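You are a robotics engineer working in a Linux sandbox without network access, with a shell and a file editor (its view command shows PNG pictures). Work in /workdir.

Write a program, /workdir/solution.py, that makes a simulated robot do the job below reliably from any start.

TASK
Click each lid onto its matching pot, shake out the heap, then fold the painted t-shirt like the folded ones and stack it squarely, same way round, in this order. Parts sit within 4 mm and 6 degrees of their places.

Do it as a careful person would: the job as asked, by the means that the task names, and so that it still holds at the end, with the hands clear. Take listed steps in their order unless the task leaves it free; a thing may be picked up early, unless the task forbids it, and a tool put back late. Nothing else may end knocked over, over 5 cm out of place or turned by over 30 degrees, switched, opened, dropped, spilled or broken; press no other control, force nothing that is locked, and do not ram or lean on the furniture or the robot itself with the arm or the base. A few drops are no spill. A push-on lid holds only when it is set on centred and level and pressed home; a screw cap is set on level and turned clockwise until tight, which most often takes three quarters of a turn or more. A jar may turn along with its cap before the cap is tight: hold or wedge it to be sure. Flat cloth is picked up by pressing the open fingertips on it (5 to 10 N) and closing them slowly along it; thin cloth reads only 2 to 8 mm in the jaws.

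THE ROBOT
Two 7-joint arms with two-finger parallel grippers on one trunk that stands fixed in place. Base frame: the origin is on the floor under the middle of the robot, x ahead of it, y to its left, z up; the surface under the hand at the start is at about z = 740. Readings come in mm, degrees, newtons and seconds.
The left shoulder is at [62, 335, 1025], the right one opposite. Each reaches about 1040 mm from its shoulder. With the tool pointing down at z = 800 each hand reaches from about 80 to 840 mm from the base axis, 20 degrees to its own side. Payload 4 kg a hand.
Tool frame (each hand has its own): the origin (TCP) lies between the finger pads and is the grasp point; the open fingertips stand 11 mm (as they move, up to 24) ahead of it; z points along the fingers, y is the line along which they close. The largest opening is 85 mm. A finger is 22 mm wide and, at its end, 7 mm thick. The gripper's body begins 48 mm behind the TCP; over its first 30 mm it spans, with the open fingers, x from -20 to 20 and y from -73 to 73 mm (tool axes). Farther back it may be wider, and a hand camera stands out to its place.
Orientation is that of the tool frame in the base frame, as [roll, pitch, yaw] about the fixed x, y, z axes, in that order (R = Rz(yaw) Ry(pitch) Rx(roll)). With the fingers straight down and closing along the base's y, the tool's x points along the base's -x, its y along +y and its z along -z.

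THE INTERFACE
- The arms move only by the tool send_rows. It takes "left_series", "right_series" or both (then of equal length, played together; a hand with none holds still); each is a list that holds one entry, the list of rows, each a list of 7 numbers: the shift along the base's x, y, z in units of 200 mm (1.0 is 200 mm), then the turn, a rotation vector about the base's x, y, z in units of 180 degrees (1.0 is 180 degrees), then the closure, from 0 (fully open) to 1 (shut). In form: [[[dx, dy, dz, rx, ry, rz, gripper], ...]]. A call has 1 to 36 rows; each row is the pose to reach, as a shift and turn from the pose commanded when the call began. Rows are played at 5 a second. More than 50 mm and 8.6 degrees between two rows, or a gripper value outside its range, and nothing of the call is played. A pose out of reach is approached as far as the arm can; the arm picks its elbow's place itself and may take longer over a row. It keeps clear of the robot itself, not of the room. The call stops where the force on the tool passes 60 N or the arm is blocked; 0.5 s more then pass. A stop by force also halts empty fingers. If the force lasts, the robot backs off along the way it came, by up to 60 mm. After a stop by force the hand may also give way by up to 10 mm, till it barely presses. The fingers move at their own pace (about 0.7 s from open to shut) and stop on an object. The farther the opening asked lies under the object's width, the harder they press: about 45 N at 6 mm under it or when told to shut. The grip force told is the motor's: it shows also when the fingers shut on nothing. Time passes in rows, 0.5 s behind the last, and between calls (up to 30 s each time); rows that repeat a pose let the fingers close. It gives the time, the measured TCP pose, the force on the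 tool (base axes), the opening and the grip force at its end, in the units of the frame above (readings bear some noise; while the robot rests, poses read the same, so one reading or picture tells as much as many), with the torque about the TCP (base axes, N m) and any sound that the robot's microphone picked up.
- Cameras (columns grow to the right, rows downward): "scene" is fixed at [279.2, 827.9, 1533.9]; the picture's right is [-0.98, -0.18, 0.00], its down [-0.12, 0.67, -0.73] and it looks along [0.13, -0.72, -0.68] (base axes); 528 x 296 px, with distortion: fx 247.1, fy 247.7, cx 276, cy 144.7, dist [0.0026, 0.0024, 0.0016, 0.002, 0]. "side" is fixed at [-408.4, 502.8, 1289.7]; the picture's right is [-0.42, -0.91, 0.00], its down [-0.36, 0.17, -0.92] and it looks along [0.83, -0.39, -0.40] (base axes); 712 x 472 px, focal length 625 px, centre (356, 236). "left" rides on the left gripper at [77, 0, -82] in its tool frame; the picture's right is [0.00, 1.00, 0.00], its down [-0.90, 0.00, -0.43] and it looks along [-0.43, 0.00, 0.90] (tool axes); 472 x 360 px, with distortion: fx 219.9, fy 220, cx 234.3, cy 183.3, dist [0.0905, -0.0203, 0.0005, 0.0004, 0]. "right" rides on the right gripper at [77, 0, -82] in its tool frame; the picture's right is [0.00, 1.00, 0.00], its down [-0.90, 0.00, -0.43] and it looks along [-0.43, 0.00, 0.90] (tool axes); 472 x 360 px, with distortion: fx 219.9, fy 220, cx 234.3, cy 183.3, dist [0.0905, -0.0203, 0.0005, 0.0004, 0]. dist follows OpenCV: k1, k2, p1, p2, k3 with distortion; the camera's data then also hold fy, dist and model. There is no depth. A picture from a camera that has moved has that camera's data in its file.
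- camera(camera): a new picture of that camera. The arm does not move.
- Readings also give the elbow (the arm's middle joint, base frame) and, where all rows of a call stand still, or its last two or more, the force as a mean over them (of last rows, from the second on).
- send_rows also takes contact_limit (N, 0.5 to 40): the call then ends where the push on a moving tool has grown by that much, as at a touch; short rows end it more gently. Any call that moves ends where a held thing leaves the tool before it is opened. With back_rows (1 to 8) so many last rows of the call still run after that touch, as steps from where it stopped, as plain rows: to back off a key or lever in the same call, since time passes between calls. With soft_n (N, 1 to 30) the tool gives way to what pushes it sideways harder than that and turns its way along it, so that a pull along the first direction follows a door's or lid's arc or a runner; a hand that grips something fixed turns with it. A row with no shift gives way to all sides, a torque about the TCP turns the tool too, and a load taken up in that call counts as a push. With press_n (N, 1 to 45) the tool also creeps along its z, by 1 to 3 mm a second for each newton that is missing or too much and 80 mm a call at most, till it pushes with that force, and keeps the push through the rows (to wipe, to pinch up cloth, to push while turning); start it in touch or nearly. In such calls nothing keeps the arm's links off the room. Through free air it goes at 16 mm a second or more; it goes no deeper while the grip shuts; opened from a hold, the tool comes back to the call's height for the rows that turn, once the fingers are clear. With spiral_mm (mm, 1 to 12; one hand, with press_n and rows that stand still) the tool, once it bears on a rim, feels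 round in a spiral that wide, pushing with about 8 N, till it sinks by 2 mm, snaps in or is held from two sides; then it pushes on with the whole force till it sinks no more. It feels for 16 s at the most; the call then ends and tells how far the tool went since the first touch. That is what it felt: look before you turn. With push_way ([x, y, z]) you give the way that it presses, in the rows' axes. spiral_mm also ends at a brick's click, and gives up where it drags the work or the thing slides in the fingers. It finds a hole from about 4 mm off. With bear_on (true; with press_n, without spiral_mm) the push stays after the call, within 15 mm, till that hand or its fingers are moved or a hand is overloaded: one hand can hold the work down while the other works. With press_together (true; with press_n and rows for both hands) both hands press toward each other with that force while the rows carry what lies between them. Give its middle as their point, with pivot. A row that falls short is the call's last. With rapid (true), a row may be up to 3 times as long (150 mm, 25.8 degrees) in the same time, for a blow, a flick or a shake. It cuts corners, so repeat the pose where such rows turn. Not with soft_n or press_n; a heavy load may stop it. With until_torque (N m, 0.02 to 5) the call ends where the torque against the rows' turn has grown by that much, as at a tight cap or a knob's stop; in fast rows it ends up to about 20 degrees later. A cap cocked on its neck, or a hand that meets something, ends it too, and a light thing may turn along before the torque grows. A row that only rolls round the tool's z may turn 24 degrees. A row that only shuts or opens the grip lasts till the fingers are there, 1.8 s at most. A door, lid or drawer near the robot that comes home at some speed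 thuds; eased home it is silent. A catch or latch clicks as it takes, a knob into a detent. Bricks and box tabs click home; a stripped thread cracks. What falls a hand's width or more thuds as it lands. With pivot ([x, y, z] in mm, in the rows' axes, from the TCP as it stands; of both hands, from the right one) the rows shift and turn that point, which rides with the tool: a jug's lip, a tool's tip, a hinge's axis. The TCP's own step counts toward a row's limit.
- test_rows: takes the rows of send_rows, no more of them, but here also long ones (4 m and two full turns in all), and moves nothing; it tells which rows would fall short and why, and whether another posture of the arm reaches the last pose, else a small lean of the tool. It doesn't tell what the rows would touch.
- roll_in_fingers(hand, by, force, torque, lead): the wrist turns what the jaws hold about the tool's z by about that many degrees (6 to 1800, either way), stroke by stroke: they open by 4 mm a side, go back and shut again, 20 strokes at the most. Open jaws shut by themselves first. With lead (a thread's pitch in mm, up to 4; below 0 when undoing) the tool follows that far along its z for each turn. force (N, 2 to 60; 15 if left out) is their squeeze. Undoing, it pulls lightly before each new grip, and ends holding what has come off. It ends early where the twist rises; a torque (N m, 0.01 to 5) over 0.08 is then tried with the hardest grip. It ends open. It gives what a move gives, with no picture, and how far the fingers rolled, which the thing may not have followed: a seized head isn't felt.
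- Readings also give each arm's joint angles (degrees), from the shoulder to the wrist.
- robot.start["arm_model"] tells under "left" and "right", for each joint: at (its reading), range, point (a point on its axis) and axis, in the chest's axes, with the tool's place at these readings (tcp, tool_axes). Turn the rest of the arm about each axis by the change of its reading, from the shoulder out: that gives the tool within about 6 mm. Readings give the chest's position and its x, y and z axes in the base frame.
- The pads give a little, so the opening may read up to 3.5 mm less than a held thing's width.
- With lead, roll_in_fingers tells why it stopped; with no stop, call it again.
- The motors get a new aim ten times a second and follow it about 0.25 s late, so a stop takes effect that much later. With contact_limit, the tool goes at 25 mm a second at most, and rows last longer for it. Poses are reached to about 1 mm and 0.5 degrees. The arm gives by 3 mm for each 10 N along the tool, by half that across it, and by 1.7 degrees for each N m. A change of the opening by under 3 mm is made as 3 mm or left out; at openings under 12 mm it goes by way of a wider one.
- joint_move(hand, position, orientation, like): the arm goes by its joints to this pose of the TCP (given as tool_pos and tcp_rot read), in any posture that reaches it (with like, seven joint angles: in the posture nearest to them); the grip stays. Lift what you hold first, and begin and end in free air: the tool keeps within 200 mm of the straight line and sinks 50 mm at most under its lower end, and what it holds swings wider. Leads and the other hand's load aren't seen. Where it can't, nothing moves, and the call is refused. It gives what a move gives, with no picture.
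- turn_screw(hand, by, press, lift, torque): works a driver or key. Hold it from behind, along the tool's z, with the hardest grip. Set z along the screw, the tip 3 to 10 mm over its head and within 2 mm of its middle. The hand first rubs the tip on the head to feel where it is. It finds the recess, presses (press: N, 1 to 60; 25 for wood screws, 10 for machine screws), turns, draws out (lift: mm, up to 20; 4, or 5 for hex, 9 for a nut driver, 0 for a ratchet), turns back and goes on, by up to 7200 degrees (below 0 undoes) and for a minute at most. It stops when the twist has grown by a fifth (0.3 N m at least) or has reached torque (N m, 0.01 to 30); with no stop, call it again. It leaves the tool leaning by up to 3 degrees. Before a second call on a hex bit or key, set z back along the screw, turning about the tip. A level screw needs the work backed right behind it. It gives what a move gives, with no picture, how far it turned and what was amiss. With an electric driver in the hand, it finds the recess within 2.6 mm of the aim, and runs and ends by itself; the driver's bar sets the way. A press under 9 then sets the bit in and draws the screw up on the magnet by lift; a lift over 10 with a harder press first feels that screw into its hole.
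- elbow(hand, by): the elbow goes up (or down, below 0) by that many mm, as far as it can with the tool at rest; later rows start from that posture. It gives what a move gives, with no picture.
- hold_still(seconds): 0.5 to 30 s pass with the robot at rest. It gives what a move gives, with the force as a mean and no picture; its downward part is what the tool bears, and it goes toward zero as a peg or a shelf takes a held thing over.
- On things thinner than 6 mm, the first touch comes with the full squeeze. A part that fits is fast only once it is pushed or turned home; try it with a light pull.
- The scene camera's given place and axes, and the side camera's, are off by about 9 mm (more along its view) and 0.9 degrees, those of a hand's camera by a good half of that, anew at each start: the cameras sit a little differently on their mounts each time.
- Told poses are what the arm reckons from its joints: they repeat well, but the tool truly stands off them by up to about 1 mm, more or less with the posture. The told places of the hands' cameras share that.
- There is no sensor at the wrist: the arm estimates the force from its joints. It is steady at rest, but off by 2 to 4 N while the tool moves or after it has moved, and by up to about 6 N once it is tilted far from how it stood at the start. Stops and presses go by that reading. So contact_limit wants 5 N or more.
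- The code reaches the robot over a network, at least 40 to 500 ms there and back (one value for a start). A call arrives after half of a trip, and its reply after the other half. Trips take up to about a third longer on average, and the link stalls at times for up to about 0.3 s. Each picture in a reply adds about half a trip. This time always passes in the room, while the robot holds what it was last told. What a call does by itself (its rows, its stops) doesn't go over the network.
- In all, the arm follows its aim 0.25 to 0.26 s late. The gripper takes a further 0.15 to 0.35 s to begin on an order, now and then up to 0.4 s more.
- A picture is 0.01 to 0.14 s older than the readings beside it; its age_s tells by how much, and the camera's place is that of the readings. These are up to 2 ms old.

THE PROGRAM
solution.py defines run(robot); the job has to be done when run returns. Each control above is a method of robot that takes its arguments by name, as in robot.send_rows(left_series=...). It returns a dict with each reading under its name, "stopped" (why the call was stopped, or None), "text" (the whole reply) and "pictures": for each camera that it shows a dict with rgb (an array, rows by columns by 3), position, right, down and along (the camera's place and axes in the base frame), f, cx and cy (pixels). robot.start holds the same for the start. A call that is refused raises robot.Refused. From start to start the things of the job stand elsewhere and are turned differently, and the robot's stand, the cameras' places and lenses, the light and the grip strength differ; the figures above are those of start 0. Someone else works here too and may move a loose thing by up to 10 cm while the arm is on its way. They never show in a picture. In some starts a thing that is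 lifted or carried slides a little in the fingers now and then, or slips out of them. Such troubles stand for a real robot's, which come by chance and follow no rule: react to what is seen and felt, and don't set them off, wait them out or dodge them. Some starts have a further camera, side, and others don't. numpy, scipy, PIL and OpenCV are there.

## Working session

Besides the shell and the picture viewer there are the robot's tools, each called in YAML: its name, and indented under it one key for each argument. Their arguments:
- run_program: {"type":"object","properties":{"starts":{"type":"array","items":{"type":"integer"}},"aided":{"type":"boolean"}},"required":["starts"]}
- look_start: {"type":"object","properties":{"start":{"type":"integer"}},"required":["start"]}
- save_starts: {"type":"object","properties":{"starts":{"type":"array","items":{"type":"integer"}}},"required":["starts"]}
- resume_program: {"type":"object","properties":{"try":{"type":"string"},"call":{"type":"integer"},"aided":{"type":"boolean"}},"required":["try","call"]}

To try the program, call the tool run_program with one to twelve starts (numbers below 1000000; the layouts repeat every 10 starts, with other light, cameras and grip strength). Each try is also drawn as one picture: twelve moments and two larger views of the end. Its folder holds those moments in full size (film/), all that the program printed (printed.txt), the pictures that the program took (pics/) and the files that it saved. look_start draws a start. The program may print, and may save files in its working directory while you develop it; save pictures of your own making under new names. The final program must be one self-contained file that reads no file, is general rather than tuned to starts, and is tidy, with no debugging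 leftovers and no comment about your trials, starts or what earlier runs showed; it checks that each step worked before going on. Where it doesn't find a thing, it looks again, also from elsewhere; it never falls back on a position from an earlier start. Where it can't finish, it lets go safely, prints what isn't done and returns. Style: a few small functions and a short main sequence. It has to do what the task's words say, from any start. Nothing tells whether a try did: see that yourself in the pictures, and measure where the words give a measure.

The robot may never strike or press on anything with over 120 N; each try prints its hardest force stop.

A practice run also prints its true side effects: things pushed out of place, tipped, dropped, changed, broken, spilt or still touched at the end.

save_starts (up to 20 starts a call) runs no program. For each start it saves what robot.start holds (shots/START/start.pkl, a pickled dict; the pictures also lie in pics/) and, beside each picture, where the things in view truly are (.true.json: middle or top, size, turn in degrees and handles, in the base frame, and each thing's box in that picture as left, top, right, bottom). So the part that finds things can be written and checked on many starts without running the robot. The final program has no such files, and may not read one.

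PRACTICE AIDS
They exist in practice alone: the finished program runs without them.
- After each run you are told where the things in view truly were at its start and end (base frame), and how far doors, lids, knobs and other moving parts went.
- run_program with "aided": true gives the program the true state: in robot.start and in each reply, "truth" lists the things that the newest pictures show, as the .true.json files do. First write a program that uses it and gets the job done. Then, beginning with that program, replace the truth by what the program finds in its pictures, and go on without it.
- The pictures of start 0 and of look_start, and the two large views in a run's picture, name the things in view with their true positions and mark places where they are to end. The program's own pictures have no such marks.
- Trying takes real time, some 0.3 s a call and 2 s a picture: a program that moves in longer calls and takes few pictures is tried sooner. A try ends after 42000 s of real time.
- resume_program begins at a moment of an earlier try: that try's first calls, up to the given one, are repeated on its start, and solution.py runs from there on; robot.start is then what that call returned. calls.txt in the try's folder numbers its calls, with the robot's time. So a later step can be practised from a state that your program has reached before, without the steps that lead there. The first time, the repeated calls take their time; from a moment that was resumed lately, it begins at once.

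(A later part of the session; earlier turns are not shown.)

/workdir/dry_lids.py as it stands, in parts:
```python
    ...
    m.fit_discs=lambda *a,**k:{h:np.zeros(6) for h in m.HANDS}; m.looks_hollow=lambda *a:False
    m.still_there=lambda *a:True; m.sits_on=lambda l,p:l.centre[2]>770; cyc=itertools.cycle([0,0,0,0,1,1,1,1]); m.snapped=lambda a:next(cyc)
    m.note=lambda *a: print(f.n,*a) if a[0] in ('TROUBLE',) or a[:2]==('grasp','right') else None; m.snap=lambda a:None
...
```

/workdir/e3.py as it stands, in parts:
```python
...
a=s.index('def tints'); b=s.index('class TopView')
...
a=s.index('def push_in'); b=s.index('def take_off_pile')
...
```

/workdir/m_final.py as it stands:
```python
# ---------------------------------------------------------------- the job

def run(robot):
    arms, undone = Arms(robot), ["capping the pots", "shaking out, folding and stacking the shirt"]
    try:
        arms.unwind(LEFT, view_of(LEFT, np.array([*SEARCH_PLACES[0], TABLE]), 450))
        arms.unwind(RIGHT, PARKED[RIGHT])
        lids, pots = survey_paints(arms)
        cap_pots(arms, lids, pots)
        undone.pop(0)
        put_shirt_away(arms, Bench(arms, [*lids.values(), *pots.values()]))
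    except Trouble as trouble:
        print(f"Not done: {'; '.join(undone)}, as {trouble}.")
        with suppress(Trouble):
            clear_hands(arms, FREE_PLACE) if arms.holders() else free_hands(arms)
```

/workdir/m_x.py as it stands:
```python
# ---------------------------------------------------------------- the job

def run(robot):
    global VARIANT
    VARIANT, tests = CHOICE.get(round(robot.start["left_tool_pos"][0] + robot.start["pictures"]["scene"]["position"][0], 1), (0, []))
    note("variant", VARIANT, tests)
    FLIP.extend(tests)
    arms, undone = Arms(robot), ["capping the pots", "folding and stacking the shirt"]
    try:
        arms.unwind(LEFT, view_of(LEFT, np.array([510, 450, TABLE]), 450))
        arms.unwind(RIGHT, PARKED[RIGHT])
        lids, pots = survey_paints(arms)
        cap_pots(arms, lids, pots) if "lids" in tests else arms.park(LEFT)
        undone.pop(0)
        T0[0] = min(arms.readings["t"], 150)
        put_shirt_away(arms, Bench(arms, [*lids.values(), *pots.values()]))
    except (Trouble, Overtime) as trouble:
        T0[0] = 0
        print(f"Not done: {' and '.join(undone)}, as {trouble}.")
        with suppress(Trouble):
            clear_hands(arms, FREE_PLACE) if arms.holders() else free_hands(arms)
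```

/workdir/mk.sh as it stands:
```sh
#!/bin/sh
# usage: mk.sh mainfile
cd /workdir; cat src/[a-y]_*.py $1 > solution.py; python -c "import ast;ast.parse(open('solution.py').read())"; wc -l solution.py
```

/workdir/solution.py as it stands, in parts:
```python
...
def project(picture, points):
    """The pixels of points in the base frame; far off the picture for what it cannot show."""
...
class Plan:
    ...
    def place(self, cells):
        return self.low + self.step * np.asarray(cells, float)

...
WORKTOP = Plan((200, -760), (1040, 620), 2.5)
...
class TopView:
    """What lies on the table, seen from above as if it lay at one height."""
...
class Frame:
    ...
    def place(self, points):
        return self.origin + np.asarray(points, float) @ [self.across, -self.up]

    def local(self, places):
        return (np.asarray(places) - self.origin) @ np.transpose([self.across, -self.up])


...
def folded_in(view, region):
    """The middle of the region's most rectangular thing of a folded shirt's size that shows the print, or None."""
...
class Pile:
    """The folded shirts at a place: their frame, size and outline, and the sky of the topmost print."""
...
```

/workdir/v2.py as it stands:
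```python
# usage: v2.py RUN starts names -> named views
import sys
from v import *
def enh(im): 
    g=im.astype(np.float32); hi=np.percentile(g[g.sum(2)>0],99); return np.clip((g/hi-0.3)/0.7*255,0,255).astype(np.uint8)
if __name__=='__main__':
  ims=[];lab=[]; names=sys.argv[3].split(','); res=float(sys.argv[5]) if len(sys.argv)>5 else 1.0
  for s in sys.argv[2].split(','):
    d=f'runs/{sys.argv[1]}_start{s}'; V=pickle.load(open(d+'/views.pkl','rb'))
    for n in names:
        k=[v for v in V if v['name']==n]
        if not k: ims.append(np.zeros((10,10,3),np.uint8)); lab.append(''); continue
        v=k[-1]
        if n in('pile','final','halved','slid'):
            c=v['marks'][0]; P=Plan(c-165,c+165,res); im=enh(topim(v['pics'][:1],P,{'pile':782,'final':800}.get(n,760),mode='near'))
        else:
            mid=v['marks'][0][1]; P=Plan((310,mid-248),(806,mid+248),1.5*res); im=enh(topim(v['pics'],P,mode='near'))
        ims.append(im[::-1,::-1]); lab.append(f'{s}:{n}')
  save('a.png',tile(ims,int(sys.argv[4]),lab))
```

```bash
cd /workdir && cat src/h_spread.py src/i_fold.py
```

```text
# ---------------------------------------------------------------- the bench

def overhead(hand, x, y, z=1290, lean=25):
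    """The pose that has the camera over this place; with a lean of 25 it looks straight down."""
    return reachable(hand, pose([x, y, z] - attitude(0, (lean, 0)).apply(CAMERA_IN_TOOL), 0, (lean, 0)))


def look_down(arms, places):
    arms.travel({hand: overhead(hand, *place) for hand, place in places.items()})
    return [arms.picture(hand) for hand in places]


def folded_in(view, region):
    """The middle of the region's most rectangular thing of a folded shirt's size that shows the print, or None."""
    labels, count = ndimage.label(opened(view.things & region, 25))
    best, found = 0.84, None
    for mask in (labels == k + 1 for k in range(count)):
        middle, sides, _ = cv2.minAreaRect(np.float32(outline_of(mask)))
        fill = area(mask) / max(np.prod(sides), 1)
        if fill > best and 150 < min(sides) and max(sides) < 290 and area(mask & view.sky) > 1000:
            best, found = fill, np.array(middle)
    return found


class Pile:
    """The folded shirts at a place: their frame, size and outline, and the sky of the topmost print."""

    def __init__(self, arms, place, name="pile"):
        pictures = [look_down(arms, {RIGHT: (min(place[0] + 85, 700), y, 1230, 0)})[0]
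                    for y in (max(place[1] - 90, -400), place[1] + 160)]
        around = np.linalg.norm(WORKTOP.xy - place, axis=2) < 190
        views = [TopView([picture], TABLE + 40) for picture in pictures]
        skies = [view.sky & view.things & around for view in views]
        skies = [hull_of(sky & largest(grown(sky, 20))) for sky in skies]
        keep(None, around, [place], name)
        if not all(1000 < area(sky) < 9000 for sky in skies):
            raise Trouble("no print shows on the pile")
        eyes = np.array([picture["position"] for picture in pictures])
        spots = np.array([WORKTOP.xy[sky].mean(0) for sky in skies])
        slopes = (eyes[:, :2] - spots) / (eyes[:, 2:] - TABLE - 40)
        rise = np.clip((spots[1] - spots[0])[1] / (slopes[0] - slopes[1])[1], -40, 120)
        self.top, self.sky = TABLE + 40 + rise, spots[0] + rise * slopes[0]
        things = np.all([TopView([picture], self.top).things for picture in pictures], 0)
        self.mask = largest(opened(things & around, 8))
        middle, _, angle = cv2.minAreaRect(np.float32(outline_of(self.mask)))
        self.frame = Frame(middle, nearest_turn(angle, bearing(middle - self.sky), 90))
        self.width, self.length = np.ptp(self.frame.local(outline_of(self.mask)), axis=0)
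        note("packet", name, arms.readings["t"], np.round(middle), round(self.frame.bearing, 1), round(self.width), round(self.length), round(self.top, 1), self.frame.local(self.sky).round())


class Bench:
    """What stands on the table besides the shirt, and where there is room to work."""

    def __init__(self, arms, paints):
        self.paints = np.min([np.linalg.norm(WORKTOP.xy - disc.centre[:2], axis=2) for disc in paints], 0) < 55
        self.wall = WORKTOP.xy[self.find_pile(arms).table][:, 1].min() - 15
        left_limit, right_limit = min(disc.centre[1] for disc in paints) - 35, WORKTOP.xy[self.pile.mask][:, 1].max()
        self.middle = min(np.clip(right_limit + 205, 30, 140), left_limit - 200)
        note("bench", self.middle, self.wall)

    def find_pile(self, arms, region=True):
        """Find and measure the pile; returns the view in which it was found."""
        arms.park(LEFT)
        for x, y in ((540, -300), (440, -120), (620, -200)):
            view = TopView(look_down(arms, {RIGHT: (x, y, 1290, 0)}), TABLE + 40)
            if (place := folded_in(view, region)) is not None:
                with suppress(Trouble):
                    self.pile = Pile(arms, place)
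                    return view
        raise Trouble("the pile is not to be seen")

    def look_for_shirt(self, arms, places):
        """A top view from these places, and the shirt's mask in it."""
        taken = self.paints | (depth_in(self.pile.mask) > -32)
        for places in (places, {hand: (620, 300 * SIDE[hand]) for hand in HANDS if hand not in arms.holders()}):
            view = TopView(look_down(arms, places))
            shirt = largest(opened(view.things & ~taken, 8))
            if area(shirt) > 20000:
                return view, shirt
        raise Trouble("the shirt is not to be seen")

    def look(self, arms):
        return self.look_for_shirt(arms, {LEFT: (500, self.middle + 160), RIGHT: (540, self.middle - 160, 1280, 0)})

    def shows_shirt(self, arms):
        """Whether the shirt lies on the table rather than on the pile."""
        with suppress(Trouble):
            return bool(self.look(arms))


# ---------------------------------------------------------------- spreading the shirt

HALF_OPEN = 62000.0


def pinch_tips(arms, bench, shirt, tips):
    """Pinch the cloth just inside these tips of its outline; farther in where that catches too little."""
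    for inset in (27, 42, 55):
        goals = {}
        for hand, tip in tips.items():
            inward = unit(WORKTOP.xy[shirt & (np.linalg.norm(WORKTOP.xy - tip, axis=2) < 2 * inset)].mean(0) - tip)
            goals[hand] = easy_pinch(hand, tip + inset * inward, bearing(inward) + 90, bench.wall)
        with suppress(Trouble):
            pinch(arms, goals, forces=[7])
        thin = [hand for hand in tips if hand in arms.holders() and arms.gap(hand) < 2.2 and inset < 40]
        if thin:
            let_go(arms, thin)
        tips = {hand: tip for hand, tip in tips.items() if hand not in arms.holders()}
        if not tips:
            return
    raise Trouble("the fingers do not catch the cloth")


def outlying_tip(shirt, bench, hand):
    """The tip that sticks out farthest, of those on the hand's own side that are easy to get at."""
    edge = outline_of(shirt)
    offsets, stretch = edge - WORKTOP.xy[shirt].mean(0), np.linalg.norm(edge - SHOULDER[hand][:2], axis=1)
    awkward = 0.5 * np.maximum(stretch - 700, 0) + 2 * np.maximum(bench.wall + 35 - edge[:, 1], 0)
    return edge[np.argmax(np.linalg.norm(offsets, axis=1) + (-0.3 if once("left tip") else 0.3) * offsets @ heading(SIDE[hand] * 120) - awkward)]


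def take_far_tip(arms, bench, holder):
    """Shake what one hand holds, trail it over the table and take its farthest tip with the other."""
    free, side = OTHER[holder], SIDE[holder]
    arms.travel({free: overhead(free, 520, -side * 330, 1200, 15)})
    hang(arms, {holder: (660, side * 150)}, TABLE + 540)
    slip_once(arms, "one")
    shake(arms, [holder])
    lay(arms, {holder: (730, side * 290)}, side * 90, 450, z=TABLE + 70, drag=1.1)
    _, shirt = bench.look_for_shirt(arms, {free: (540, -side * 140, 1200)})
    edge = outline_of(shirt)
    spans = np.linalg.norm(edge - arms.at(holder)[:2], axis=1) * (side * edge[:, 1] < 200)
    keep(None, shirt, [edge[np.argmax(spans)]])
    if spans.max() < 230:
        raise Trouble("the shirt hangs in a bunch")
    pinch_tips(arms, bench, shirt, {free: edge[np.argmax(spans)]})


def half_span(arms):
    return np.linalg.norm(arms.at(LEFT)[:2] - arms.at(RIGHT)[:2]) / 2


def lay_by_tips(arms, bench):
    """Lift the shirt by the two held tips, pull it taut, shake it and lay it out away from the robot."""
    hang(arms, {hand: (620, bench.middle + SIDE[hand] * (half_span(arms) - 5)) for hand in HANDS}, TABLE + 430)
    arms.move({hand: but(arms.at(hand), by=(0, SIDE[hand] * 40, 0)) for hand in HANDS}, step=10, contact_limit=5)
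    half = half_span(arms) - 4
    slip_once(arms, "tips")
    shake(arms, HANDS)
    lay(arms, {hand: (780, bench.middle + SIDE[hand] * half) for hand in HANDS}, 0, 340)
    let_go(arms, HANDS)


def open_from(arms, bench, holder):
    """Lay the shirt out by the held tip and the farthest from it; the first gives way to a third where they span too little."""
    take_far_tip(arms, bench, holder)
    note("span", 2 * half_span(arms))
    if half_span(arms) < 170:
        let_go(arms, [holder])
        take_far_tip(arms, bench, OTHER[holder])
        note("span", 2 * half_span(arms))
    lay_by_tips(arms, bench)


def open_by(arms, bench, shirt, tips):
    """Open the shirt by a tip for each hand, or by one tip to begin with."""
    keep(None, shirt, [*tips.values()])
    hand = next(iter(tips))
    if len(tips) == 1:
        arms.park(OTHER[hand])
    pinch_tips(arms, bench, shirt, tips)
    open_from(arms, bench, hand) if len(tips) == 1 else lay_by_tips(arms, bench)


def heap_tip(arms, bench, shirt):
    """The nearer hand, and the tip that it finds from close by."""
    x, y = WORKTOP.xy[shirt].mean(0)
    hand = LEFT if y > 0 else RIGHT
    arms.park(OTHER[hand])
    _, shirt = bench.look_for_shirt(arms, {hand: (np.clip(x - 150, 480, 600), np.clip(y, -330, 330))})
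    return shirt, {hand: outlying_tip(shirt, bench, hand)}


def diagonal_tips(shirt):
    """A shirt that was laid out by a cuff and a hem corner shows its other cuff as a sharp corner toward the robot."""
    edge = outline_of(shirt)
    bluntness = WORKTOP.at(cv2.filter2D(np.float32(shirt), -1, disk(45) / disk(45).sum()), edge)
    cuff = edge[np.argmin(edge[:, 0] + 400 * bluntness + 1000 * (edge[:, 0] > edge[:, 0].min() + 80))]
    other = edge[np.argmax(np.linalg.norm(edge - cuff, axis=1))]
    return dict(zip(HANDS, sorted([cuff, other], key=lambda tip: -tip[1])))


def sleeve_tips(shirt, hem, face, both):
    """The sleeve for each hand that brings the face up; only the better one if the other is hidden or the arms would cross."""
    edge = outline_of(shirt)
    outward = {hand: hem.local(edge) @ [face * SIDE[hand], -0.3] for hand in HANDS}
    worse, better = sorted(HANDS, key=lambda hand: outward[hand].max())
    hands = HANDS if both and face > 0 and outward[worse].max() > 80 else [better]
    return {hand: edge[np.argmax(outward[hand])] for hand in hands}


def hem_corner(shirt, hem, side):
    """A place just inside the hem's corner."""
    edge = outline_of(shirt)
    near = edge[np.argsort(np.linalg.norm(edge - hem.place(np.array(HEM_CORNER) * [side, 1]), axis=1))[:30]]
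    return near[np.argmax(hem.local(near) @ [side, 1])] + 18 * hem.up - 26 * side * hem.across


def hem_pinches(bench, left, right):
    """Pinches at these corners, leaning apart where one is behind the other; None if the arms would cross or fall short."""
    yaw = nearest_turn(bearing(left - right) - 90, 0)
    apart = np.interp(abs(yaw), (40, 70), (0, 20))
    goals = {hand: easy_pinch(hand, corner, yaw, bench.wall, 360, (0, -apart * SIDE[hand]))
             for hand, corner in zip(HANDS, (left, right))}
    if left[1] > right[1] - 60 and all(goal is not None for goal in goals.values()):
        return goals


def lay_by_hem(arms, bench, shirt, hem, face):
    """Lay the shirt out with its hem toward the robot, and face up unless the arms would have to cross for that."""
    left, right = (hem_corner(shirt, hem, face * SIDE[hand]) for hand in HANDS)
    half = np.linalg.norm(left - right) / 2
    keep(None, shirt, [left, right])
    pinch(arms, hem_pinches(bench, left, right) or hem_pinches(bench, right, left))
    hang(arms, {hand: (620, bench.middle + SIDE[hand] * (half - 5)) for hand in HANDS}, TABLE + 530)
    slip_once(arms, "hem")
    shake(arms, HANDS)
    lay(arms, {hand: (365, bench.middle + SIDE[hand] * half) for hand in HANDS}, 180, 440)
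    let_go(arms, HANDS)


def hem_of(shirt):
    """The shirt's frame as its hem gives it, if the hem lies open toward the robot or else to one side; otherwise None."""
    for most_turn, most_miss in ((35, 4.5), (125, 6.5)) * bool(area(shirt) > HALF_OPEN):
        hem, miss = match_outline(shirt, HEM_PART, most_turn)
        note("hem", round(miss, 1), hem.origin.round(), round(hem.bearing))
        if miss < most_miss:
            return hem


def print_middle(view, shirt, frame):
    return np.percentile(frame.local(WORKTOP.xy[view.printed & shirt]), [2, 98], axis=0).mean(0)


def flat_frame(view, shirt, hem):
    """The shirt's frame if it lies flat from hem to collar and from side to side; else None."""
    top, miss = match_outline(shirt, TOP_PART, 90)
    spine = top.origin - hem.place(HEM)
    frame = Frame(top.origin, bearing(spine))
    waist = min(half_widths(shirt, frame, side, [125, 240, 290, 340, 390]).min() for side in (-1, 1))
    note("flat?", round(miss, 1), top.origin.round(), round(top.bearing), np.linalg.norm(spine).round(), round(bearing(spine)), round(waist), print_middle(view, shirt, frame).round())
    straight = abs(frame.bearing) < 12 and abs(top.bearing - frame.bearing) < 10 and abs(print_middle(view, shirt, frame)[0]) < 13
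    if miss < 5 and straight and -5 < np.linalg.norm(spine) - HEM[1] < 28 and waist > 139:
        return frame


def recover(arms, bench, trouble):
    """After a mishap, open the shirt anew if it has slipped from just one of two hands; otherwise lay it down."""
    print(f"Trying again, as {trouble}.")
    if len(holders := arms.holders()) == 1 and not any(arms.grip.values()):
        with suppress(Trouble):
            note("act", "KEEP")
            withdraw(arms, OTHER[holders[0]])
            return open_from(arms, bench, holders[0])
    clear_hands(arms, (600, bench.middle))


def spread_shirt(arms, bench):
    """Shake the shirt out, by its hem and by its sleeves in turn, till it lies flat and face up; returns its frame."""
    by_hem, lays = False, 0
    for _ in range(20):
        view, shirt = bench.look(arms)
        hem, face = hem_of(shirt), 1 if area(view.printed & shirt) > 400 else -1
        note("view", arms.readings["t"], area(view.printed & shirt), area(shirt))
        if hem and face > 0 and (frame := flat_frame(view, shirt, hem)) and not once("unflat"):
            keep(view, shirt, [frame.origin], "flat")
            return frame
        by_hem = bool(hem) and not by_hem
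        try:
            if by_hem:
                note("act", "hem")
                lay_by_hem(arms, bench, shirt, hem, face)
                continue
            if hem:
                tips = sleeve_tips(shirt, hem, face, lays < 2)
                note("act", f"sleeve{len(tips)}")
            elif lays < 2 and area(shirt) > HALF_OPEN and np.ptp(outline_of(shirt)[:, 1]) > 380:
                note("act", "diag")
                tips = diagonal_tips(shirt)
            else:
                shirt, tips = heap_tip(arms, bench, shirt)
            lays = lays + 1 if len(tips) == 2 else 0
            open_by(arms, bench, shirt, tips)
        except Trouble as trouble:
            by_hem, lays = False, 0
            recover(arms, bench, trouble)
    raise Trouble("the shirt does not come to lie flat")


# ---------------------------------------------------------------- folding and stacking

FOLD_ROWS, TUCK_ROWS = np.arange(55, 411, 20), (52, 414)
MOST_YAW = 105.0  # as far as the left wrist turns over the pile


def fold_line(pile, rows):
    """How far from the middle line the sides are folded; the shoulders spread again a little as they hang."""
    return pile.width / 2 - np.interp(rows, TUCK_ROWS, (7, 3))


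def tuck_side(arms, frame, side, pile):
    """Lift the shirt along a fold line and lay it back with the side beyond that line underneath."""
    far, near = frame.place([(side * fold_line(pile, row), row) for row in TUCK_ROWS])
    inward, height = -side * frame.across, CUFF_TOP[0] - pile.width / 2 - 10
    skew = np.clip((far[1] - 40) / 4, 0, 25)  # keeps the right elbow away from the left wrist
    pinch(arms, {LEFT: pinch_pose(LEFT, near, frame.bearing, 20), RIGHT: pinch_pose(RIGHT, far, frame.bearing + skew)}, inward)
    held = {hand: arms.at(hand) for hand in HANDS}

    def swing(stages, step):
        arms.move({hand: [but(p, by=(*(along * inward), up), lean=p[4:6] - [0, up / 10 * (hand == LEFT)]) for along, up in stages]
                   for hand, p in held.items()}, step=step)

    reach = height - 5 * (side > 0)
    swing([(15, 25), (reach, height)], 30)
    slip_once(arms, f"tuck{side}")
    check_held(arms, HANDS)
    swing([(reach, height), (77, 80), (16, 22), (-4, 9)], [20, 20, 20, 10])
    let_go(arms, HANDS, -inward)


def along_folds(arms, bench, frame, sides):
    """Check the folded sides; returns the frame that lies along them, and the cloth's mask."""
    view, shirt = bench.look(arms)
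    offsets = np.array([side * (half_widths(shirt, frame, side, FOLD_ROWS) - fold_line(bench.pile, FOLD_ROWS)) for side in sides])
    slope, shift = np.polyfit(FOLD_ROWS, offsets.mean(0), 1)
    top, bottom = ends_of(shirt, frame)
    keep(view, shirt, frame.place([(0, 0)]), f"fold{len(sides)}")
    note("fold", arms.readings["t"], offsets.round().astype(int).tolist(), round(top), round(bottom))
    crooked = np.abs(offsets - shift - slope * FOLD_ROWS).max() > 22
    if crooked or abs(bottom - top - HEM[1]) > 30 or area(view.printed & shirt) < 1200:
        raise Trouble("a side of the shirt is not folded straight")
    if len(sides) == 1:  # share the fold's error between the width and the collar's place
        across, down = print_middle(view, shirt, frame)
        note("print", across, down, shift + slope * down)
        shift += (across - shift - slope * down) / 2
    return Frame(frame.place((shift, top)), frame.bearing - np.degrees(np.arctan(slope))), shirt


def halve_onto_pile(arms, frame, strip, pile):
    """Lift the strip by its middle, so that it hangs doubled, and draw it onto the pile with the collar on top."""
    line = pile.length + 24
    grips = {side: frame.place((side * (half_widths(strip, frame, side, [line])[0] - 14), line)) for side in (-1, 1)}
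    pinch(arms, {hand: pinch_pose(hand, grips[side], frame.bearing + 90 * side, -24 * (hand == LEFT), gap=OPEN)
                 for hand, side in SIDE.items()}, still=frame.up, forces=(9, 10, 10))
    held = {hand: arms.at(hand) for hand in HANDS}
    tips = {hand: p[:2] + tip_ahead(0) * pointing(p[4:6])[:2] for hand, p in held.items()}
    goal = Frame(pile.frame.place((0, -pile.length / 2 - 21)), pile.frame.bearing)
    rise, hangs, drag = pile.top - TABLE + 12, line - OPEN / 2 - 5, 1.3

    def carry(to, stages, step):
        arms.move({hand: [but(p, by=(*(to.place(frame.local(tips[hand]) - [-2 * SIDE[hand], beyond]) - tips[hand]), rise + up),
                              yaw=min(p[3] + to.bearing - frame.bearing, MOST_YAW))
                          for beyond, up in stages] for hand, p in held.items()}, step=step)
        note("carried", [arms.gap(h) for h in HANDS], [arms.readings[h + "_elbow"] for h in HANDS])
        check_held(arms, HANDS)

    carry(frame, [(0, hangs + 45)], 30)
    carry(goal, [(drag * hangs, hangs + 30)] * 5, 35)
    slip_once(arms, "halve")
    carry(goal, [(drag * share * hangs, share * hangs) for share in (0.95, 0.15, 0)], [15, 22, 12])
    let_go(arms, HANDS, -goal.up, OPEN / 2 - 18)


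def push_in(arms, bench, side, rows):
    """With the shut fingers, push what overhangs one side of the pile at these rows back to its edge, if there is room."""
    pile = bench.pile
    places = [pile.frame.place((side * (pile.width / 2 + clear), row)) for row in rows for clear in (55, 7, 7, 55)]
    strokes = [pinch_pose(RIGHT, place, pile.frame.bearing, z=pile.top + 6, gap=0) for place in places]
    if not strokes or any(stroke is None or stroke[1] < bench.wall + 70 for stroke in strokes):
        return
    arms.travel({RIGHT: but(strokes[0], by=(0, 0, 70))}, TABLE + 150)
    arms.move({RIGHT: strokes}, step=[20, 9, 9, 20] * len(rows))
    note("pushed", side, rows, arms.readings["right_elbow"], arms.at(RIGHT).round())
    arms.move({RIGHT: [but(strokes[-1], by=(0, 0, 70)), but(strokes[-1], by=(0, 0, 120), gap=OPEN)]})


def square_up(arms, bench):
    """Even out the sides; returns whether the pile has grown by a shirt that matches its edges and its print."""
    arms.park(LEFT)
    pile, rows = bench.pile, np.arange(-90, 91, 30)
    half = np.array([pile.width, pile.length]) / 2
    for allowed in (7, 11, np.inf):
        stack = Pile(arms, pile.frame.origin, "final")
        snap(arms)
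        edge = pile.frame.local(outline_of(stack.mask))
        beyond, off = (np.abs(edge) - half).max(), pile.frame.local(stack.sky) - pile.frame.local(pile.sky)
        note("square?", (np.abs(edge).max(0) - half).round(), off.round(), round(stack.top - pile.top), [(half_widths(stack.mask, pile.frame, side, rows) - half[0]).round().tolist() for side in (-1, 1)])
        overhangs = {side: half_widths(stack.mask, pile.frame, side, rows) > half[0] + allowed for side in (-1, 1)}
        if not np.any([*overhangs.values()]) or beyond > 42:
            break
        for side, overhanging in overhangs.items():
            with suppress(Trouble):
                push_in(arms, bench, side, rows[overhanging])
    print(f"The shirt lies up to {beyond:.0f} mm beyond the pile's edges, its print {np.hypot(*off):.0f} mm from the one below.")
    return beyond < 19 and all(np.abs(off) < (20, 25)) and 8 < stack.top - pile.top < 45 and not once("redo")


def take_off_pile(arms, bench):
    """Pinch the shirt by its right shoulder where it lies on the pile, and open it again on the table."""
    arms.park(LEFT)
    pinch(arms, {RIGHT: pinch_pose(RIGHT, bench.pile.frame.place((-50, -55)), 0, z=bench.pile.top + 35)}, wait=24)
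    open_from(arms, bench, RIGHT)


def fold_sides(arms, bench, frame):
    """Fold the flat shirt into a strip as wide as the pile; returns the strip's frame and mask."""
    arms.park(LEFT)
    for sides in ([-1], [-1, 1]):
        tuck_side(arms, frame, sides[-1], bench.pile)
        frame, strip = along_folds(arms, bench, frame, sides)
    return frame, strip


def put_shirt_away(arms, bench):
    """Spread, fold and stack the shirt; after a mishap, begin again."""
    for attempt in range(6):
        try:
            if attempt and not bench.shows_shirt(arms):
                take_off_pile(arms, bench)
            frame, strip = fold_sides(arms, bench, spread_shirt(arms, bench))
            bench.find_pile(arms, ~strip)
            halve_onto_pile(arms, frame, strip, bench.pile)
            if square_up(arms, bench):
                return
        except Trouble as trouble:
            recover(arms, bench, trouble)
    raise Trouble("the shirt does not come to lie squarely on the pile")
```

```bash
cd /workdir && ./mk.sh m_x.py && timeout 500 python dry_lids.py 0 7 8 2>&1 | tail -30; ls runs/029_start200; cat runs/029_start2*/printed.txt
```

```text
1534 solution.py
== start 0 [[371.0, 515.0, 757.0], [307.0, 475.0, 755.0], [572.0, 531.0, 756.0], [549.0, 330.0, 785.0], [475.0, 444.0, 789.0], [512.0, 387.0, 787.0]]
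13 grasp right (75, -30) 37.5 [0.0, 0.0, 0.0] [405.0, -244.0, 1250.0]
117 TROUBLE the red lid does not click on
Traceback (most recent call last):
  File "/workdir/dry_lids.py", line 15, in <module>
    arms=m.Arms(f); arms.unwind(m.LEFT,m.PARKED[m.LEFT]); arms.unwind(m.RIGHT,m.PARKED[m.RIGHT]); m.cap_pots(arms,dict(lids),pots); print('t',f.r['t'])
                                                                                                  ~~~~~~~~~~^^^^^^^^^^^^^^^^^^^^^^
  File "/workdir/solution.py", line 727, in cap_pots
    lids[colour] = cap_pot(arms, lids[colour], pots[colour], others)
                   ~~~~~~~^^^^^^^^^^^^^^^^^^^^^^^^^^^^^^^^^^^^^^^^^^
  File "/workdir/solution.py", line 721, in cap_pot
    raise Trouble(f"the {lid.colour} lid does not click on")
s.Trouble: the red lid does not click on
calls.txt
film
film.png
pics
printed.txt
solution.py
The red lid has clicked on.
The yellow lid has clicked on.
The blue lid has clicked on.
The shirt lies up to 6 mm beyond the pile's edges, its print 14 mm from the one below.
The red lid has clicked on.
The yellow lid has clicked on.
The blue lid has clicked on.
The shirt lies up to 11 mm beyond the pile's edges, its print 10 mm from the one below.
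The red lid has clicked on.
The yellow lid has clicked on.
The blue lid has clicked on.
The shirt lies up to 14 mm beyond the pile's edges, its print 8 mm from the one below.
The red lid has clicked on.
The yellow lid has clicked on.
The blue lid has clicked on.
The shirt lies up to 9 mm beyond the pile's edges, its print 9 mm from the one below.
The red lid has clicked on.
The yellow lid has clicked on.
The blue lid has clicked on.
The shirt lies up to 8 mm beyond the pile's edges, its print 10 mm from the one below.
The red lid has clicked on.
The yellow lid has clicked on.
The blue lid has clicked on.
The shirt lies up to 6 mm beyond the pile's edges, its print 5 mm from the one below.
The red lid has clicked on.
The yellow lid has clicked on.
The blue lid has clicked on.
The shirt lies up to 7 mm beyond the pile's edges, its print 14 mm from the one below.
The red lid has clicked on.
The yellow lid has clicked on.
The blue lid has clicked on.
The shirt lies up to 13 mm beyond the pile's edges, its print 14 mm from the one below.
The red lid has clicked on.
The yellow lid has clicked on.
The blue lid has clicked on.
The shirt lies up to 7 mm beyond the pile's edges, its print 5 mm from the one below.
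The red lid has clicked on.
The yellow lid has clicked on.
The blue lid has clicked on.
The shirt lies up to 9 mm beyond the pile's edges, its print 4 mm from the one below.
Not done: capping the pots; shaking out, folding and stacking the shirt, as the red lid is not to be found.
The red lid has clicked on.
The yellow lid has clicked on.
The blue lid has clicked on.
Trying again, as a hand did not get where it was sent: stopped in row 5 (right hand): the held thing left the tool; the commanded pose is now the measured one.
The shirt lies up to 11 mm beyond the pile's edges, its print 13 mm from the one below.
```

```bash
cd /workdir && python - <<'E'
s=open('dry_lids.py').read()
s=s.replace("cyc=itertools.cycle([0,0,0,0,1,1,1,1]); m.snapped=lambda a:next(cyc)","""pl=getattr(m,'_pl',m.press_lid); m._pl=pl
    def press(a,l,pl=pl):
        pl(a,l); a.heard.append('heard: a snap')
    m.press_lid=press""")
open('dry_lids.py','w').write(s)
E
timeout 500 python dry_lids.py 0 7 8 2>&1 | tail -30
```

```text
== start 0 [[371.0, 515.0, 757.0], [307.0, 475.0, 755.0], [572.0, 531.0, 756.0], [549.0, 330.0, 785.0], [475.0, 444.0, 789.0], [512.0, 387.0, 787.0]]
13 grasp right (75, -30) 37.5 [0.0, 0.0, 0.0] [405.0, -244.0, 1250.0]
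The red lid has clicked on.
The yellow lid has clicked on.
The blue lid has clicked on.
t 238.99999999999977
== start 7 [[394.0, 453.0, 757.0], [325.0, 451.0, 758.0], [486.0, 403.0, 759.0], [303.0, 292.0, 790.0], [437.0, 315.0, 790.0], [370.0, 303.0, 790.0]]
The red lid has clicked on.
42 grasp right (75, -30) 37.5 [0.0, 0.0, 0.0] [405.0, -244.0, 1250.0]
The yellow lid has clicked on.
The blue lid has clicked on.
t 239.19999999999982
== start 8 [[494.0, 653.0, 755.0], [390.0, 604.0, 756.0], [420.0, 517.0, 757.0], [547.0, 514.0, 790.0], [677.0, 477.0, 786.0], [612.0, 495.0, 788.0]]
The red lid has clicked on.
The yellow lid has clicked on.
71 grasp right (75, -30) 37.5 [0.0, 0.0, 0.0] [405.0, -244.0, 1250.0]
The blue lid has clicked on.
t 239.19999999999968
```

View /workdir/runs/029_start202/film.png

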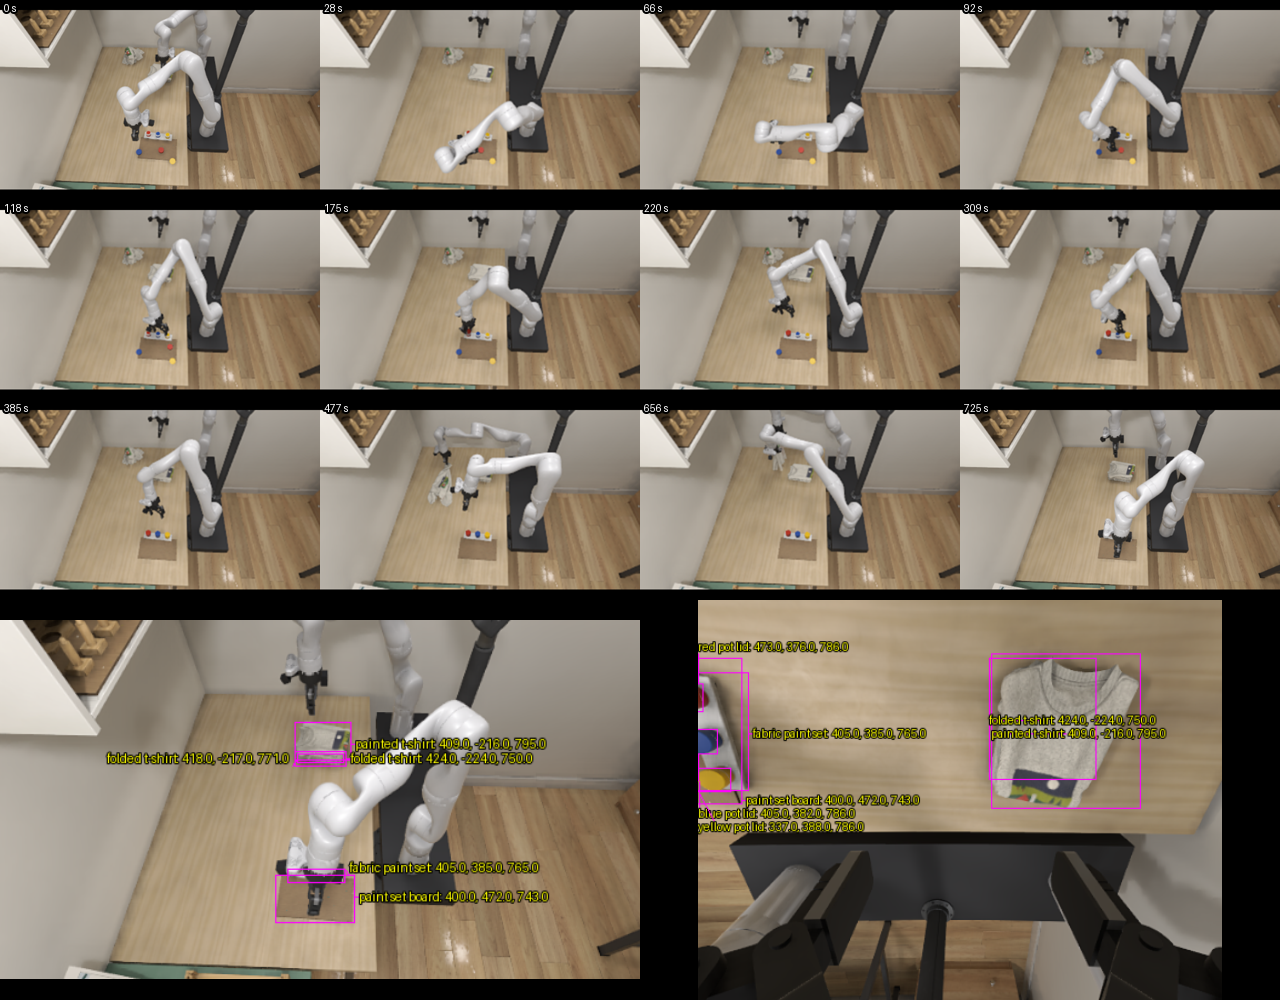

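```bash
cd /workdir && cat sv.py vf.py; ls runs/029_start202/pics | tail; ls runs/029_start202/film
```

```text
import sys, json, glob, importlib.util, numpy as np, cv2
sp=importlib.util.spec_from_file_location('s','solution.py'); m=importlib.util.module_from_spec(sp); sp.loader.exec_module(m); m.note=lambda *a:None
def load(f):
    p=json.load(open(f[:-3]+'json')); p={k:np.array(v) if k in('position','right','down','along') else v for k,v in p.items()}
    return dict(p,rgb=cv2.imread(f)[...,::-1].copy(),hand='left' if 'left' in f else 'right',gap=85.,file=f)
def pics(d): return [load(f) for f in sorted(glob.glob(d+'/pics/*_left.png')+glob.glob(d+'/pics/*_right.png'))[2:]]
if __name__=='__main__':
  tiles=[]
  for a in sys.argv[1:]:
    run,s,k=a.split(':'); P=pics(f'runs/{run}_start{s}')[7*int(k):7*int(k)+7]
    lids={c:m.spot_disc(P,c,True) for c in m.PAINTS}; pots={c:m.spot_disc(P,c,False,lids[c]) for c in m.PAINTS}
    print('==',a)
    for d in [*lids.values(),*pots.values()]:
        print(d and (d.colour,d.is_lid,d.centre.round(),[int(m.disc_outline(p,d) is not None) for p in P]))
    tiles+= [p['rgb'] for p in P]+[P[0]['rgb']*0]
  im=np.vstack([np.hstack(tiles[i:i+4]) for i in range(0,len(tiles),4)]); cv2.imwrite('tmp/a.png',im[...,::-1])
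# usage: vf.py RUN starts cols -> final stacks in the pile's frame, with the 189x229 rectangle and 15 mm margin
import sys,re
from v import *
from v2 import enh
ims=[];lab=[]
for s in sys.argv[2].split(','):
    d=f'runs/{sys.argv[1]}_start{s}'; V=pickle.load(open(d+'/views.pkl','rb'))
    k=[v for v in V if v['name']=='final']
    if not k: continue
    L=[l for l in open(d+'/log.txt') if l.startswith('packet pile')][-1]
    m=re.search(r'\[\s*([-\d.]+)\s+([-\d.]+)\s*\] ([-\d.]+)',L); fr=Frame([float(m[1]),float(m[2])],float(m[3]))
    for pic in k[-1]['pics'][:int(sys.argv[4]) if len(sys.argv)>4 else 1]:
        g=np.arange(-150,150,0.8); uv=np.stack(np.meshgrid(-g,g),-1)
        P=np.dstack([fr.place(uv),np.full(uv.shape[:2],800.)]); q=project(pic,P.reshape(-1,3)).reshape(*uv.shape).astype(np.float32)
        im=enh(cv2.remap(pic['rgb'],q[...,0],q[...,1],cv2.INTER_CUBIC)).copy()
        for e,c in ((0,(255,0,0)),(15,(0,0,255))):
            cv2.rectangle(im,(int((150-94.5-e)/.8),int((150-114.5-e)/.8)),(int((150+94.5+e)/.8),int((150+114.5+e)/.8)),c,1)
        ims.append(im); lab.append(s)
save('a.png',tile(ims,int(sys.argv[3]),lab))
438_right.json
438_right.png
446_right.json
446_right.png
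449_right.json
449_right.png
455_right.json
455_right.png
458_right.json
458_right.png
00_0s.png
01_28s.png
02_66s.png
03_92s.png
04_118s.png
05_175s.png
06_220s.png
07_309s.png
08_385s.png
09_477s.png
10_656s.png
11_725s.png
```

```bash
cd /workdir && cat > vf2.py <<'E'
# usage: vf2.py RUN starts cols [view]: final stacks of tidy runs, in the pile's frame
import sys, glob, numpy as np, cv2, importlib.util, json
run,starts,cols=sys.argv[1],sys.argv[2].split(','),int(sys.argv[3]); which=int(sys.argv[4]) if len(sys.argv)>4 else 0
sp=importlib.util.spec_from_file_location('s',f'runs/{run}_start{starts[0]}/solution.py'); m=importlib.util.module_from_spec(sp); sp.loader.exec_module(m)
def load(f):
    p=json.load(open(f[:-3]+'json')); p={k:np.array(v) if k in('position','right','down','along') else v for k,v in p.items()}
    return dict(p,rgb=cv2.imread(f)[...,::-1].copy(),hand='left' if 'left' in f else 'right',gap=85.,file=f)
ims=[]
for s in starts:
    d=f'runs/{run}_start{s}'; F=sorted(glob.glob(d+'/pics/*_left.png')+glob.glob(d+'/pics/*_right.png'),key=lambda f:int(f.split('/')[-1].split('_')[0]))
    k=max(i for i,f in enumerate(F) if 'left' in f); P=[load(f) for f in F[k+2:]]
    if len(P)<5: print(s,'none'); continue
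    it=iter(P[1:]); m.look_down=lambda a,p:[next(it)]
    view=m.TopView([P[0]],m.TABLE+40); place=m.folded_in(view,np.linalg.norm(m.WORKTOP.xy-P[1]['position'][:2]-[-85,90],axis=2)<260)
    pile=m.Pile(None,place); it=iter(P[-2:]); st=m.Pile(None,pile.frame.origin); fr=pile.frame
    print(s,len(P),'pile',fr.origin.round(),round(fr.bearing),round(pile.width),round(pile.length),round(pile.top),'stack',fr.local(st.frame.origin).round(),round(st.frame.bearing-fr.bearing,1),round(st.width),round(st.length),round(st.top))
    pic=P[-2+which]
    g=np.arange(-150,150,0.8); uv=np.stack(np.meshgrid(-g,g),-1)
    q=m.project(pic,np.dstack([fr.place(uv),np.full(uv.shape[:2],800.)])).astype(np.float32)
    im=cv2.remap(pic['rgb'],q[...,0],q[...,1],cv2.INTER_CUBIC).astype(np.float32); lo,hi=np.percentile(im,[1,99.5]); im=np.uint8(np.clip((im-lo)/(hi-lo),0,1)*255).copy()
    for e,c in ((0,(255,0,0)),(15,(0,0,255))):
        cv2.rectangle(im,(int((150-94.5-e)/.8),int((150-114.5-e)/.8)),(int((150+94.5+e)/.8),int((150+114.5+e)/.8)),c,1)
    cv2.putText(im,s,(4,16),0,0.6,(255,255,0),2); ims.append(im)
while len(ims)%cols: ims.append(ims[0]*0)
cv2.imwrite('tmp/a.png',np.vstack([np.hstack(ims[i:i+cols]) for i in range(0,len(ims),cols)])[...,::-1])
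E
python vf2.py 029 200,201,202,203,204,205,206,207,208,209,218 4
```

```text
200 5 pile [ 464. -267.] 22 176 212 776 stack [-2.  4.] 2.2 186 217 803
201 7 pile [ 449. -349.] 19 176 213 779 stack [2. 0.] 2.8 192 226 802
202 9 pile [ 418. -216.] -9 179 214 779 stack [3. 2.] 1.1 197 225 807
203 7 pile [ 461. -334.] -5 173 212 788 stack [-3.  7.] 3.4 184 215 811
204 7 pile [ 416. -373.] -10 176 214 789 stack [-1. -2.] 1.7 186 226 812
205 7 pile [ 478. -360.] -5 174 212 787 stack [-3.  1.] 1.5 184 215 813
206 5 pile [ 465. -314.] -7 174 212 789 stack [-1. -2.] 2.0 183 219 814
207 7 pile [ 390. -366.] 28 176 213 780 stack [ 1. -4.] -2.5 185 224 809
208 5 pile [ 498. -200.] 6 179 215 770 stack [2. 4.] 1.0 180 218 797
209 7 pile [ 385. -311.] -7 176 214 774 stack [0. 2.] 0.9 189 227 794
218 7 pile [ 495. -207.] 6 176 213 774 stack [ 4. -6.] -1.6 188 224 801
```

View /workdir/tmp/a.png

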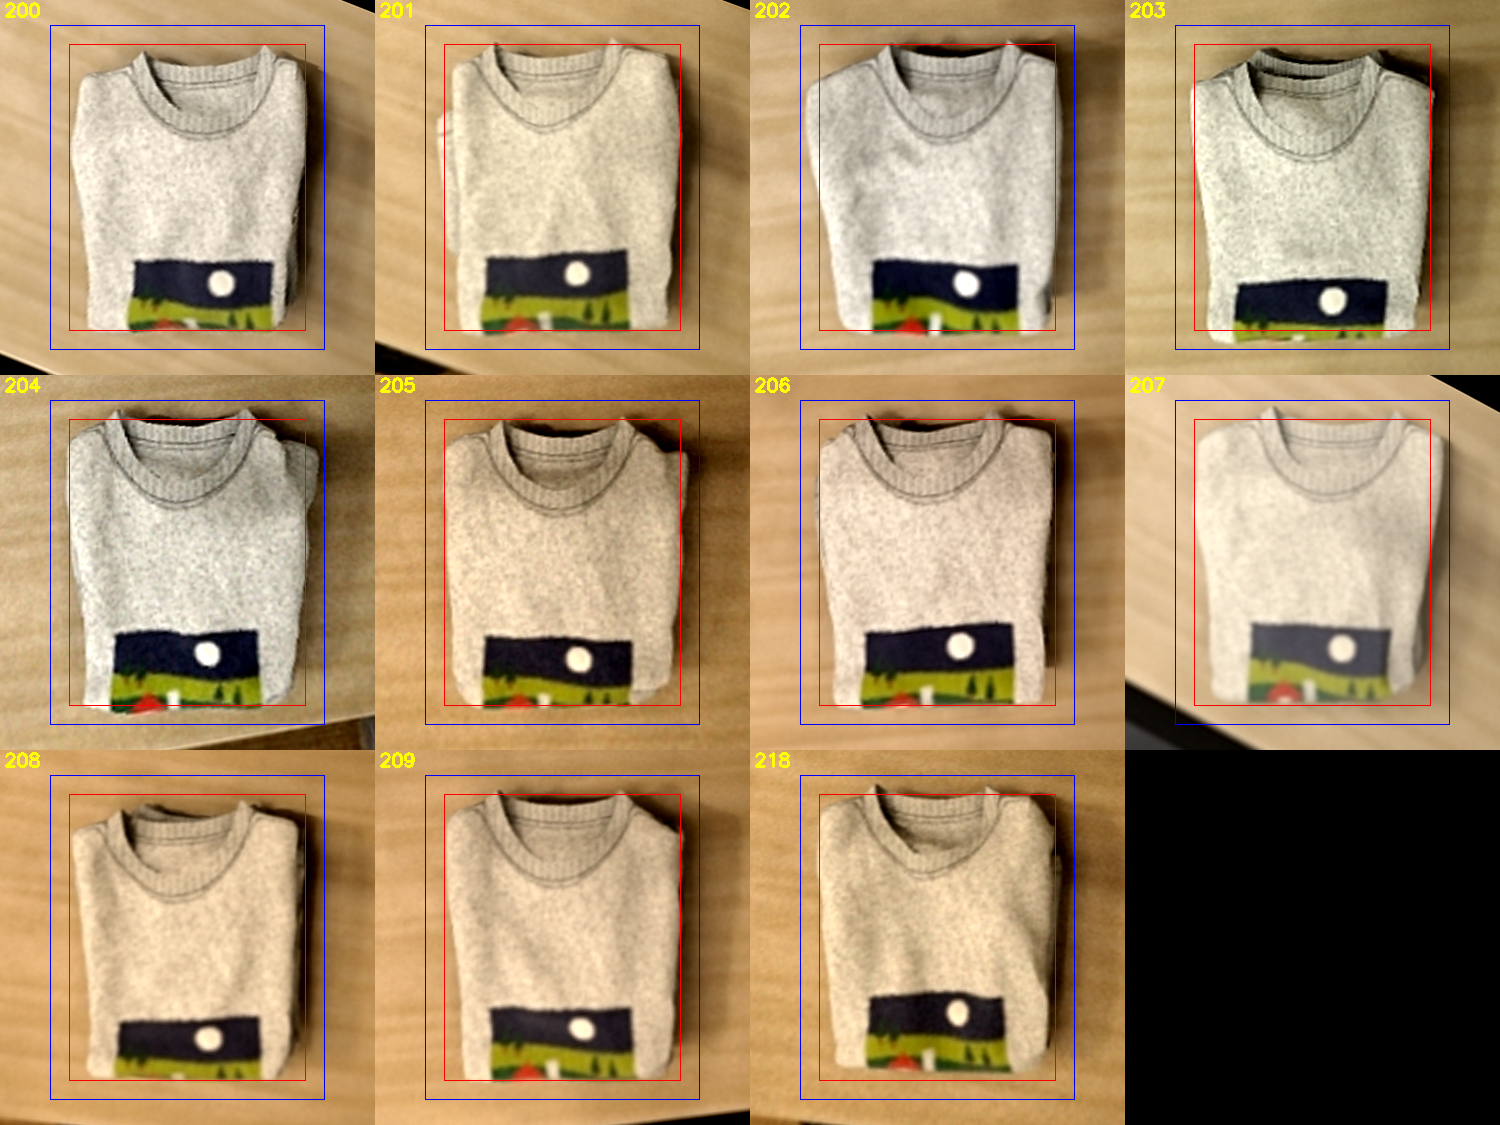

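```bash
cd /workdir && python mkfinal.py && python -c "import solution" && cp solution.py tmp/final_B.py && rm -rf tmp/src_B && cp -r src tmp/src_B && diff tmp/final_A.py tmp/final_B.py
```

```text
1389 lines; longest [128, 128, 128, 128, 129, 129, 129, 130, 130, 130, 130, 131]
unused [] []
345a346,349
>     def is_low(self):
>         """Whether it lies too low to be a part of the paint set."""
>         return self.centre[2] < TABLE + 34
> 
381c385
<     radius, heights = (LID_RADIUS, np.arange(6, 16, 3)) if is_lid else (PAINT_RADIUS, np.arange(38, 62, 3))
---
>     radius, heights = (LID_RADIUS, np.r_[6:16:3, 42:52:3]) if is_lid else (PAINT_RADIUS, np.r_[38:62:3])
459,460c463,464
<         lies_flat = disc.is_lid and centre[2] < TABLE + 30 and np.hypot(*leans[group]) < 6
<         disc.centre, disc.lean = centre, leans[group] * (not lies_flat)
---
>         disc.centre = centre
>         disc.lean = np.zeros(2) if disc.is_low() and np.hypot(*leans[group]) < 6 else leans[group]
549c553
<     disc.upturned = disc.is_lid and disc.centre[2] < TABLE + 30 and looks_hollow(pictures[:3], disc)
---
>     disc.upturned = disc.is_lid and disc.is_low() and looks_hollow(pictures[:3], disc)
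555c559
<     place = old.centre
---
>     place, within, other = (old.centre, 4, other) if old.is_low() else (old.centre, 11, None)
561c565
<         if sum(still_there(picture, old, 4.0) for picture in pictures) >= 2 and measure(pictures, disc):
---
>         if sum(still_there(picture, old, within) for picture in pictures) >= 2 and measure(pictures, disc):
675,676c679,682
<     offset, axis = lid.centre - pot.centre, pointing(pot.lean)
<     return np.linalg.norm(np.cross(offset, axis)) < 4 and 0 < -offset @ axis < 14 and np.hypot(*lid.lean - pot.lean) < 12
---
>     """Whether the lid is level, and either centred on the pot or so far down on it that the pot must have shifted along."""
>     offset = lid.centre - pot.centre
>     centred = np.linalg.norm(np.cross(offset, pointing(pot.lean))) < 4
>     return -5 < offset[2] < (14 if centred else 9) and np.hypot(*lid.lean - pot.lean) < 14
699c705
<         if sits_on(lid, pot) and snapped(arms):
---
>         if snapped(arms) and not lid.is_low():
```

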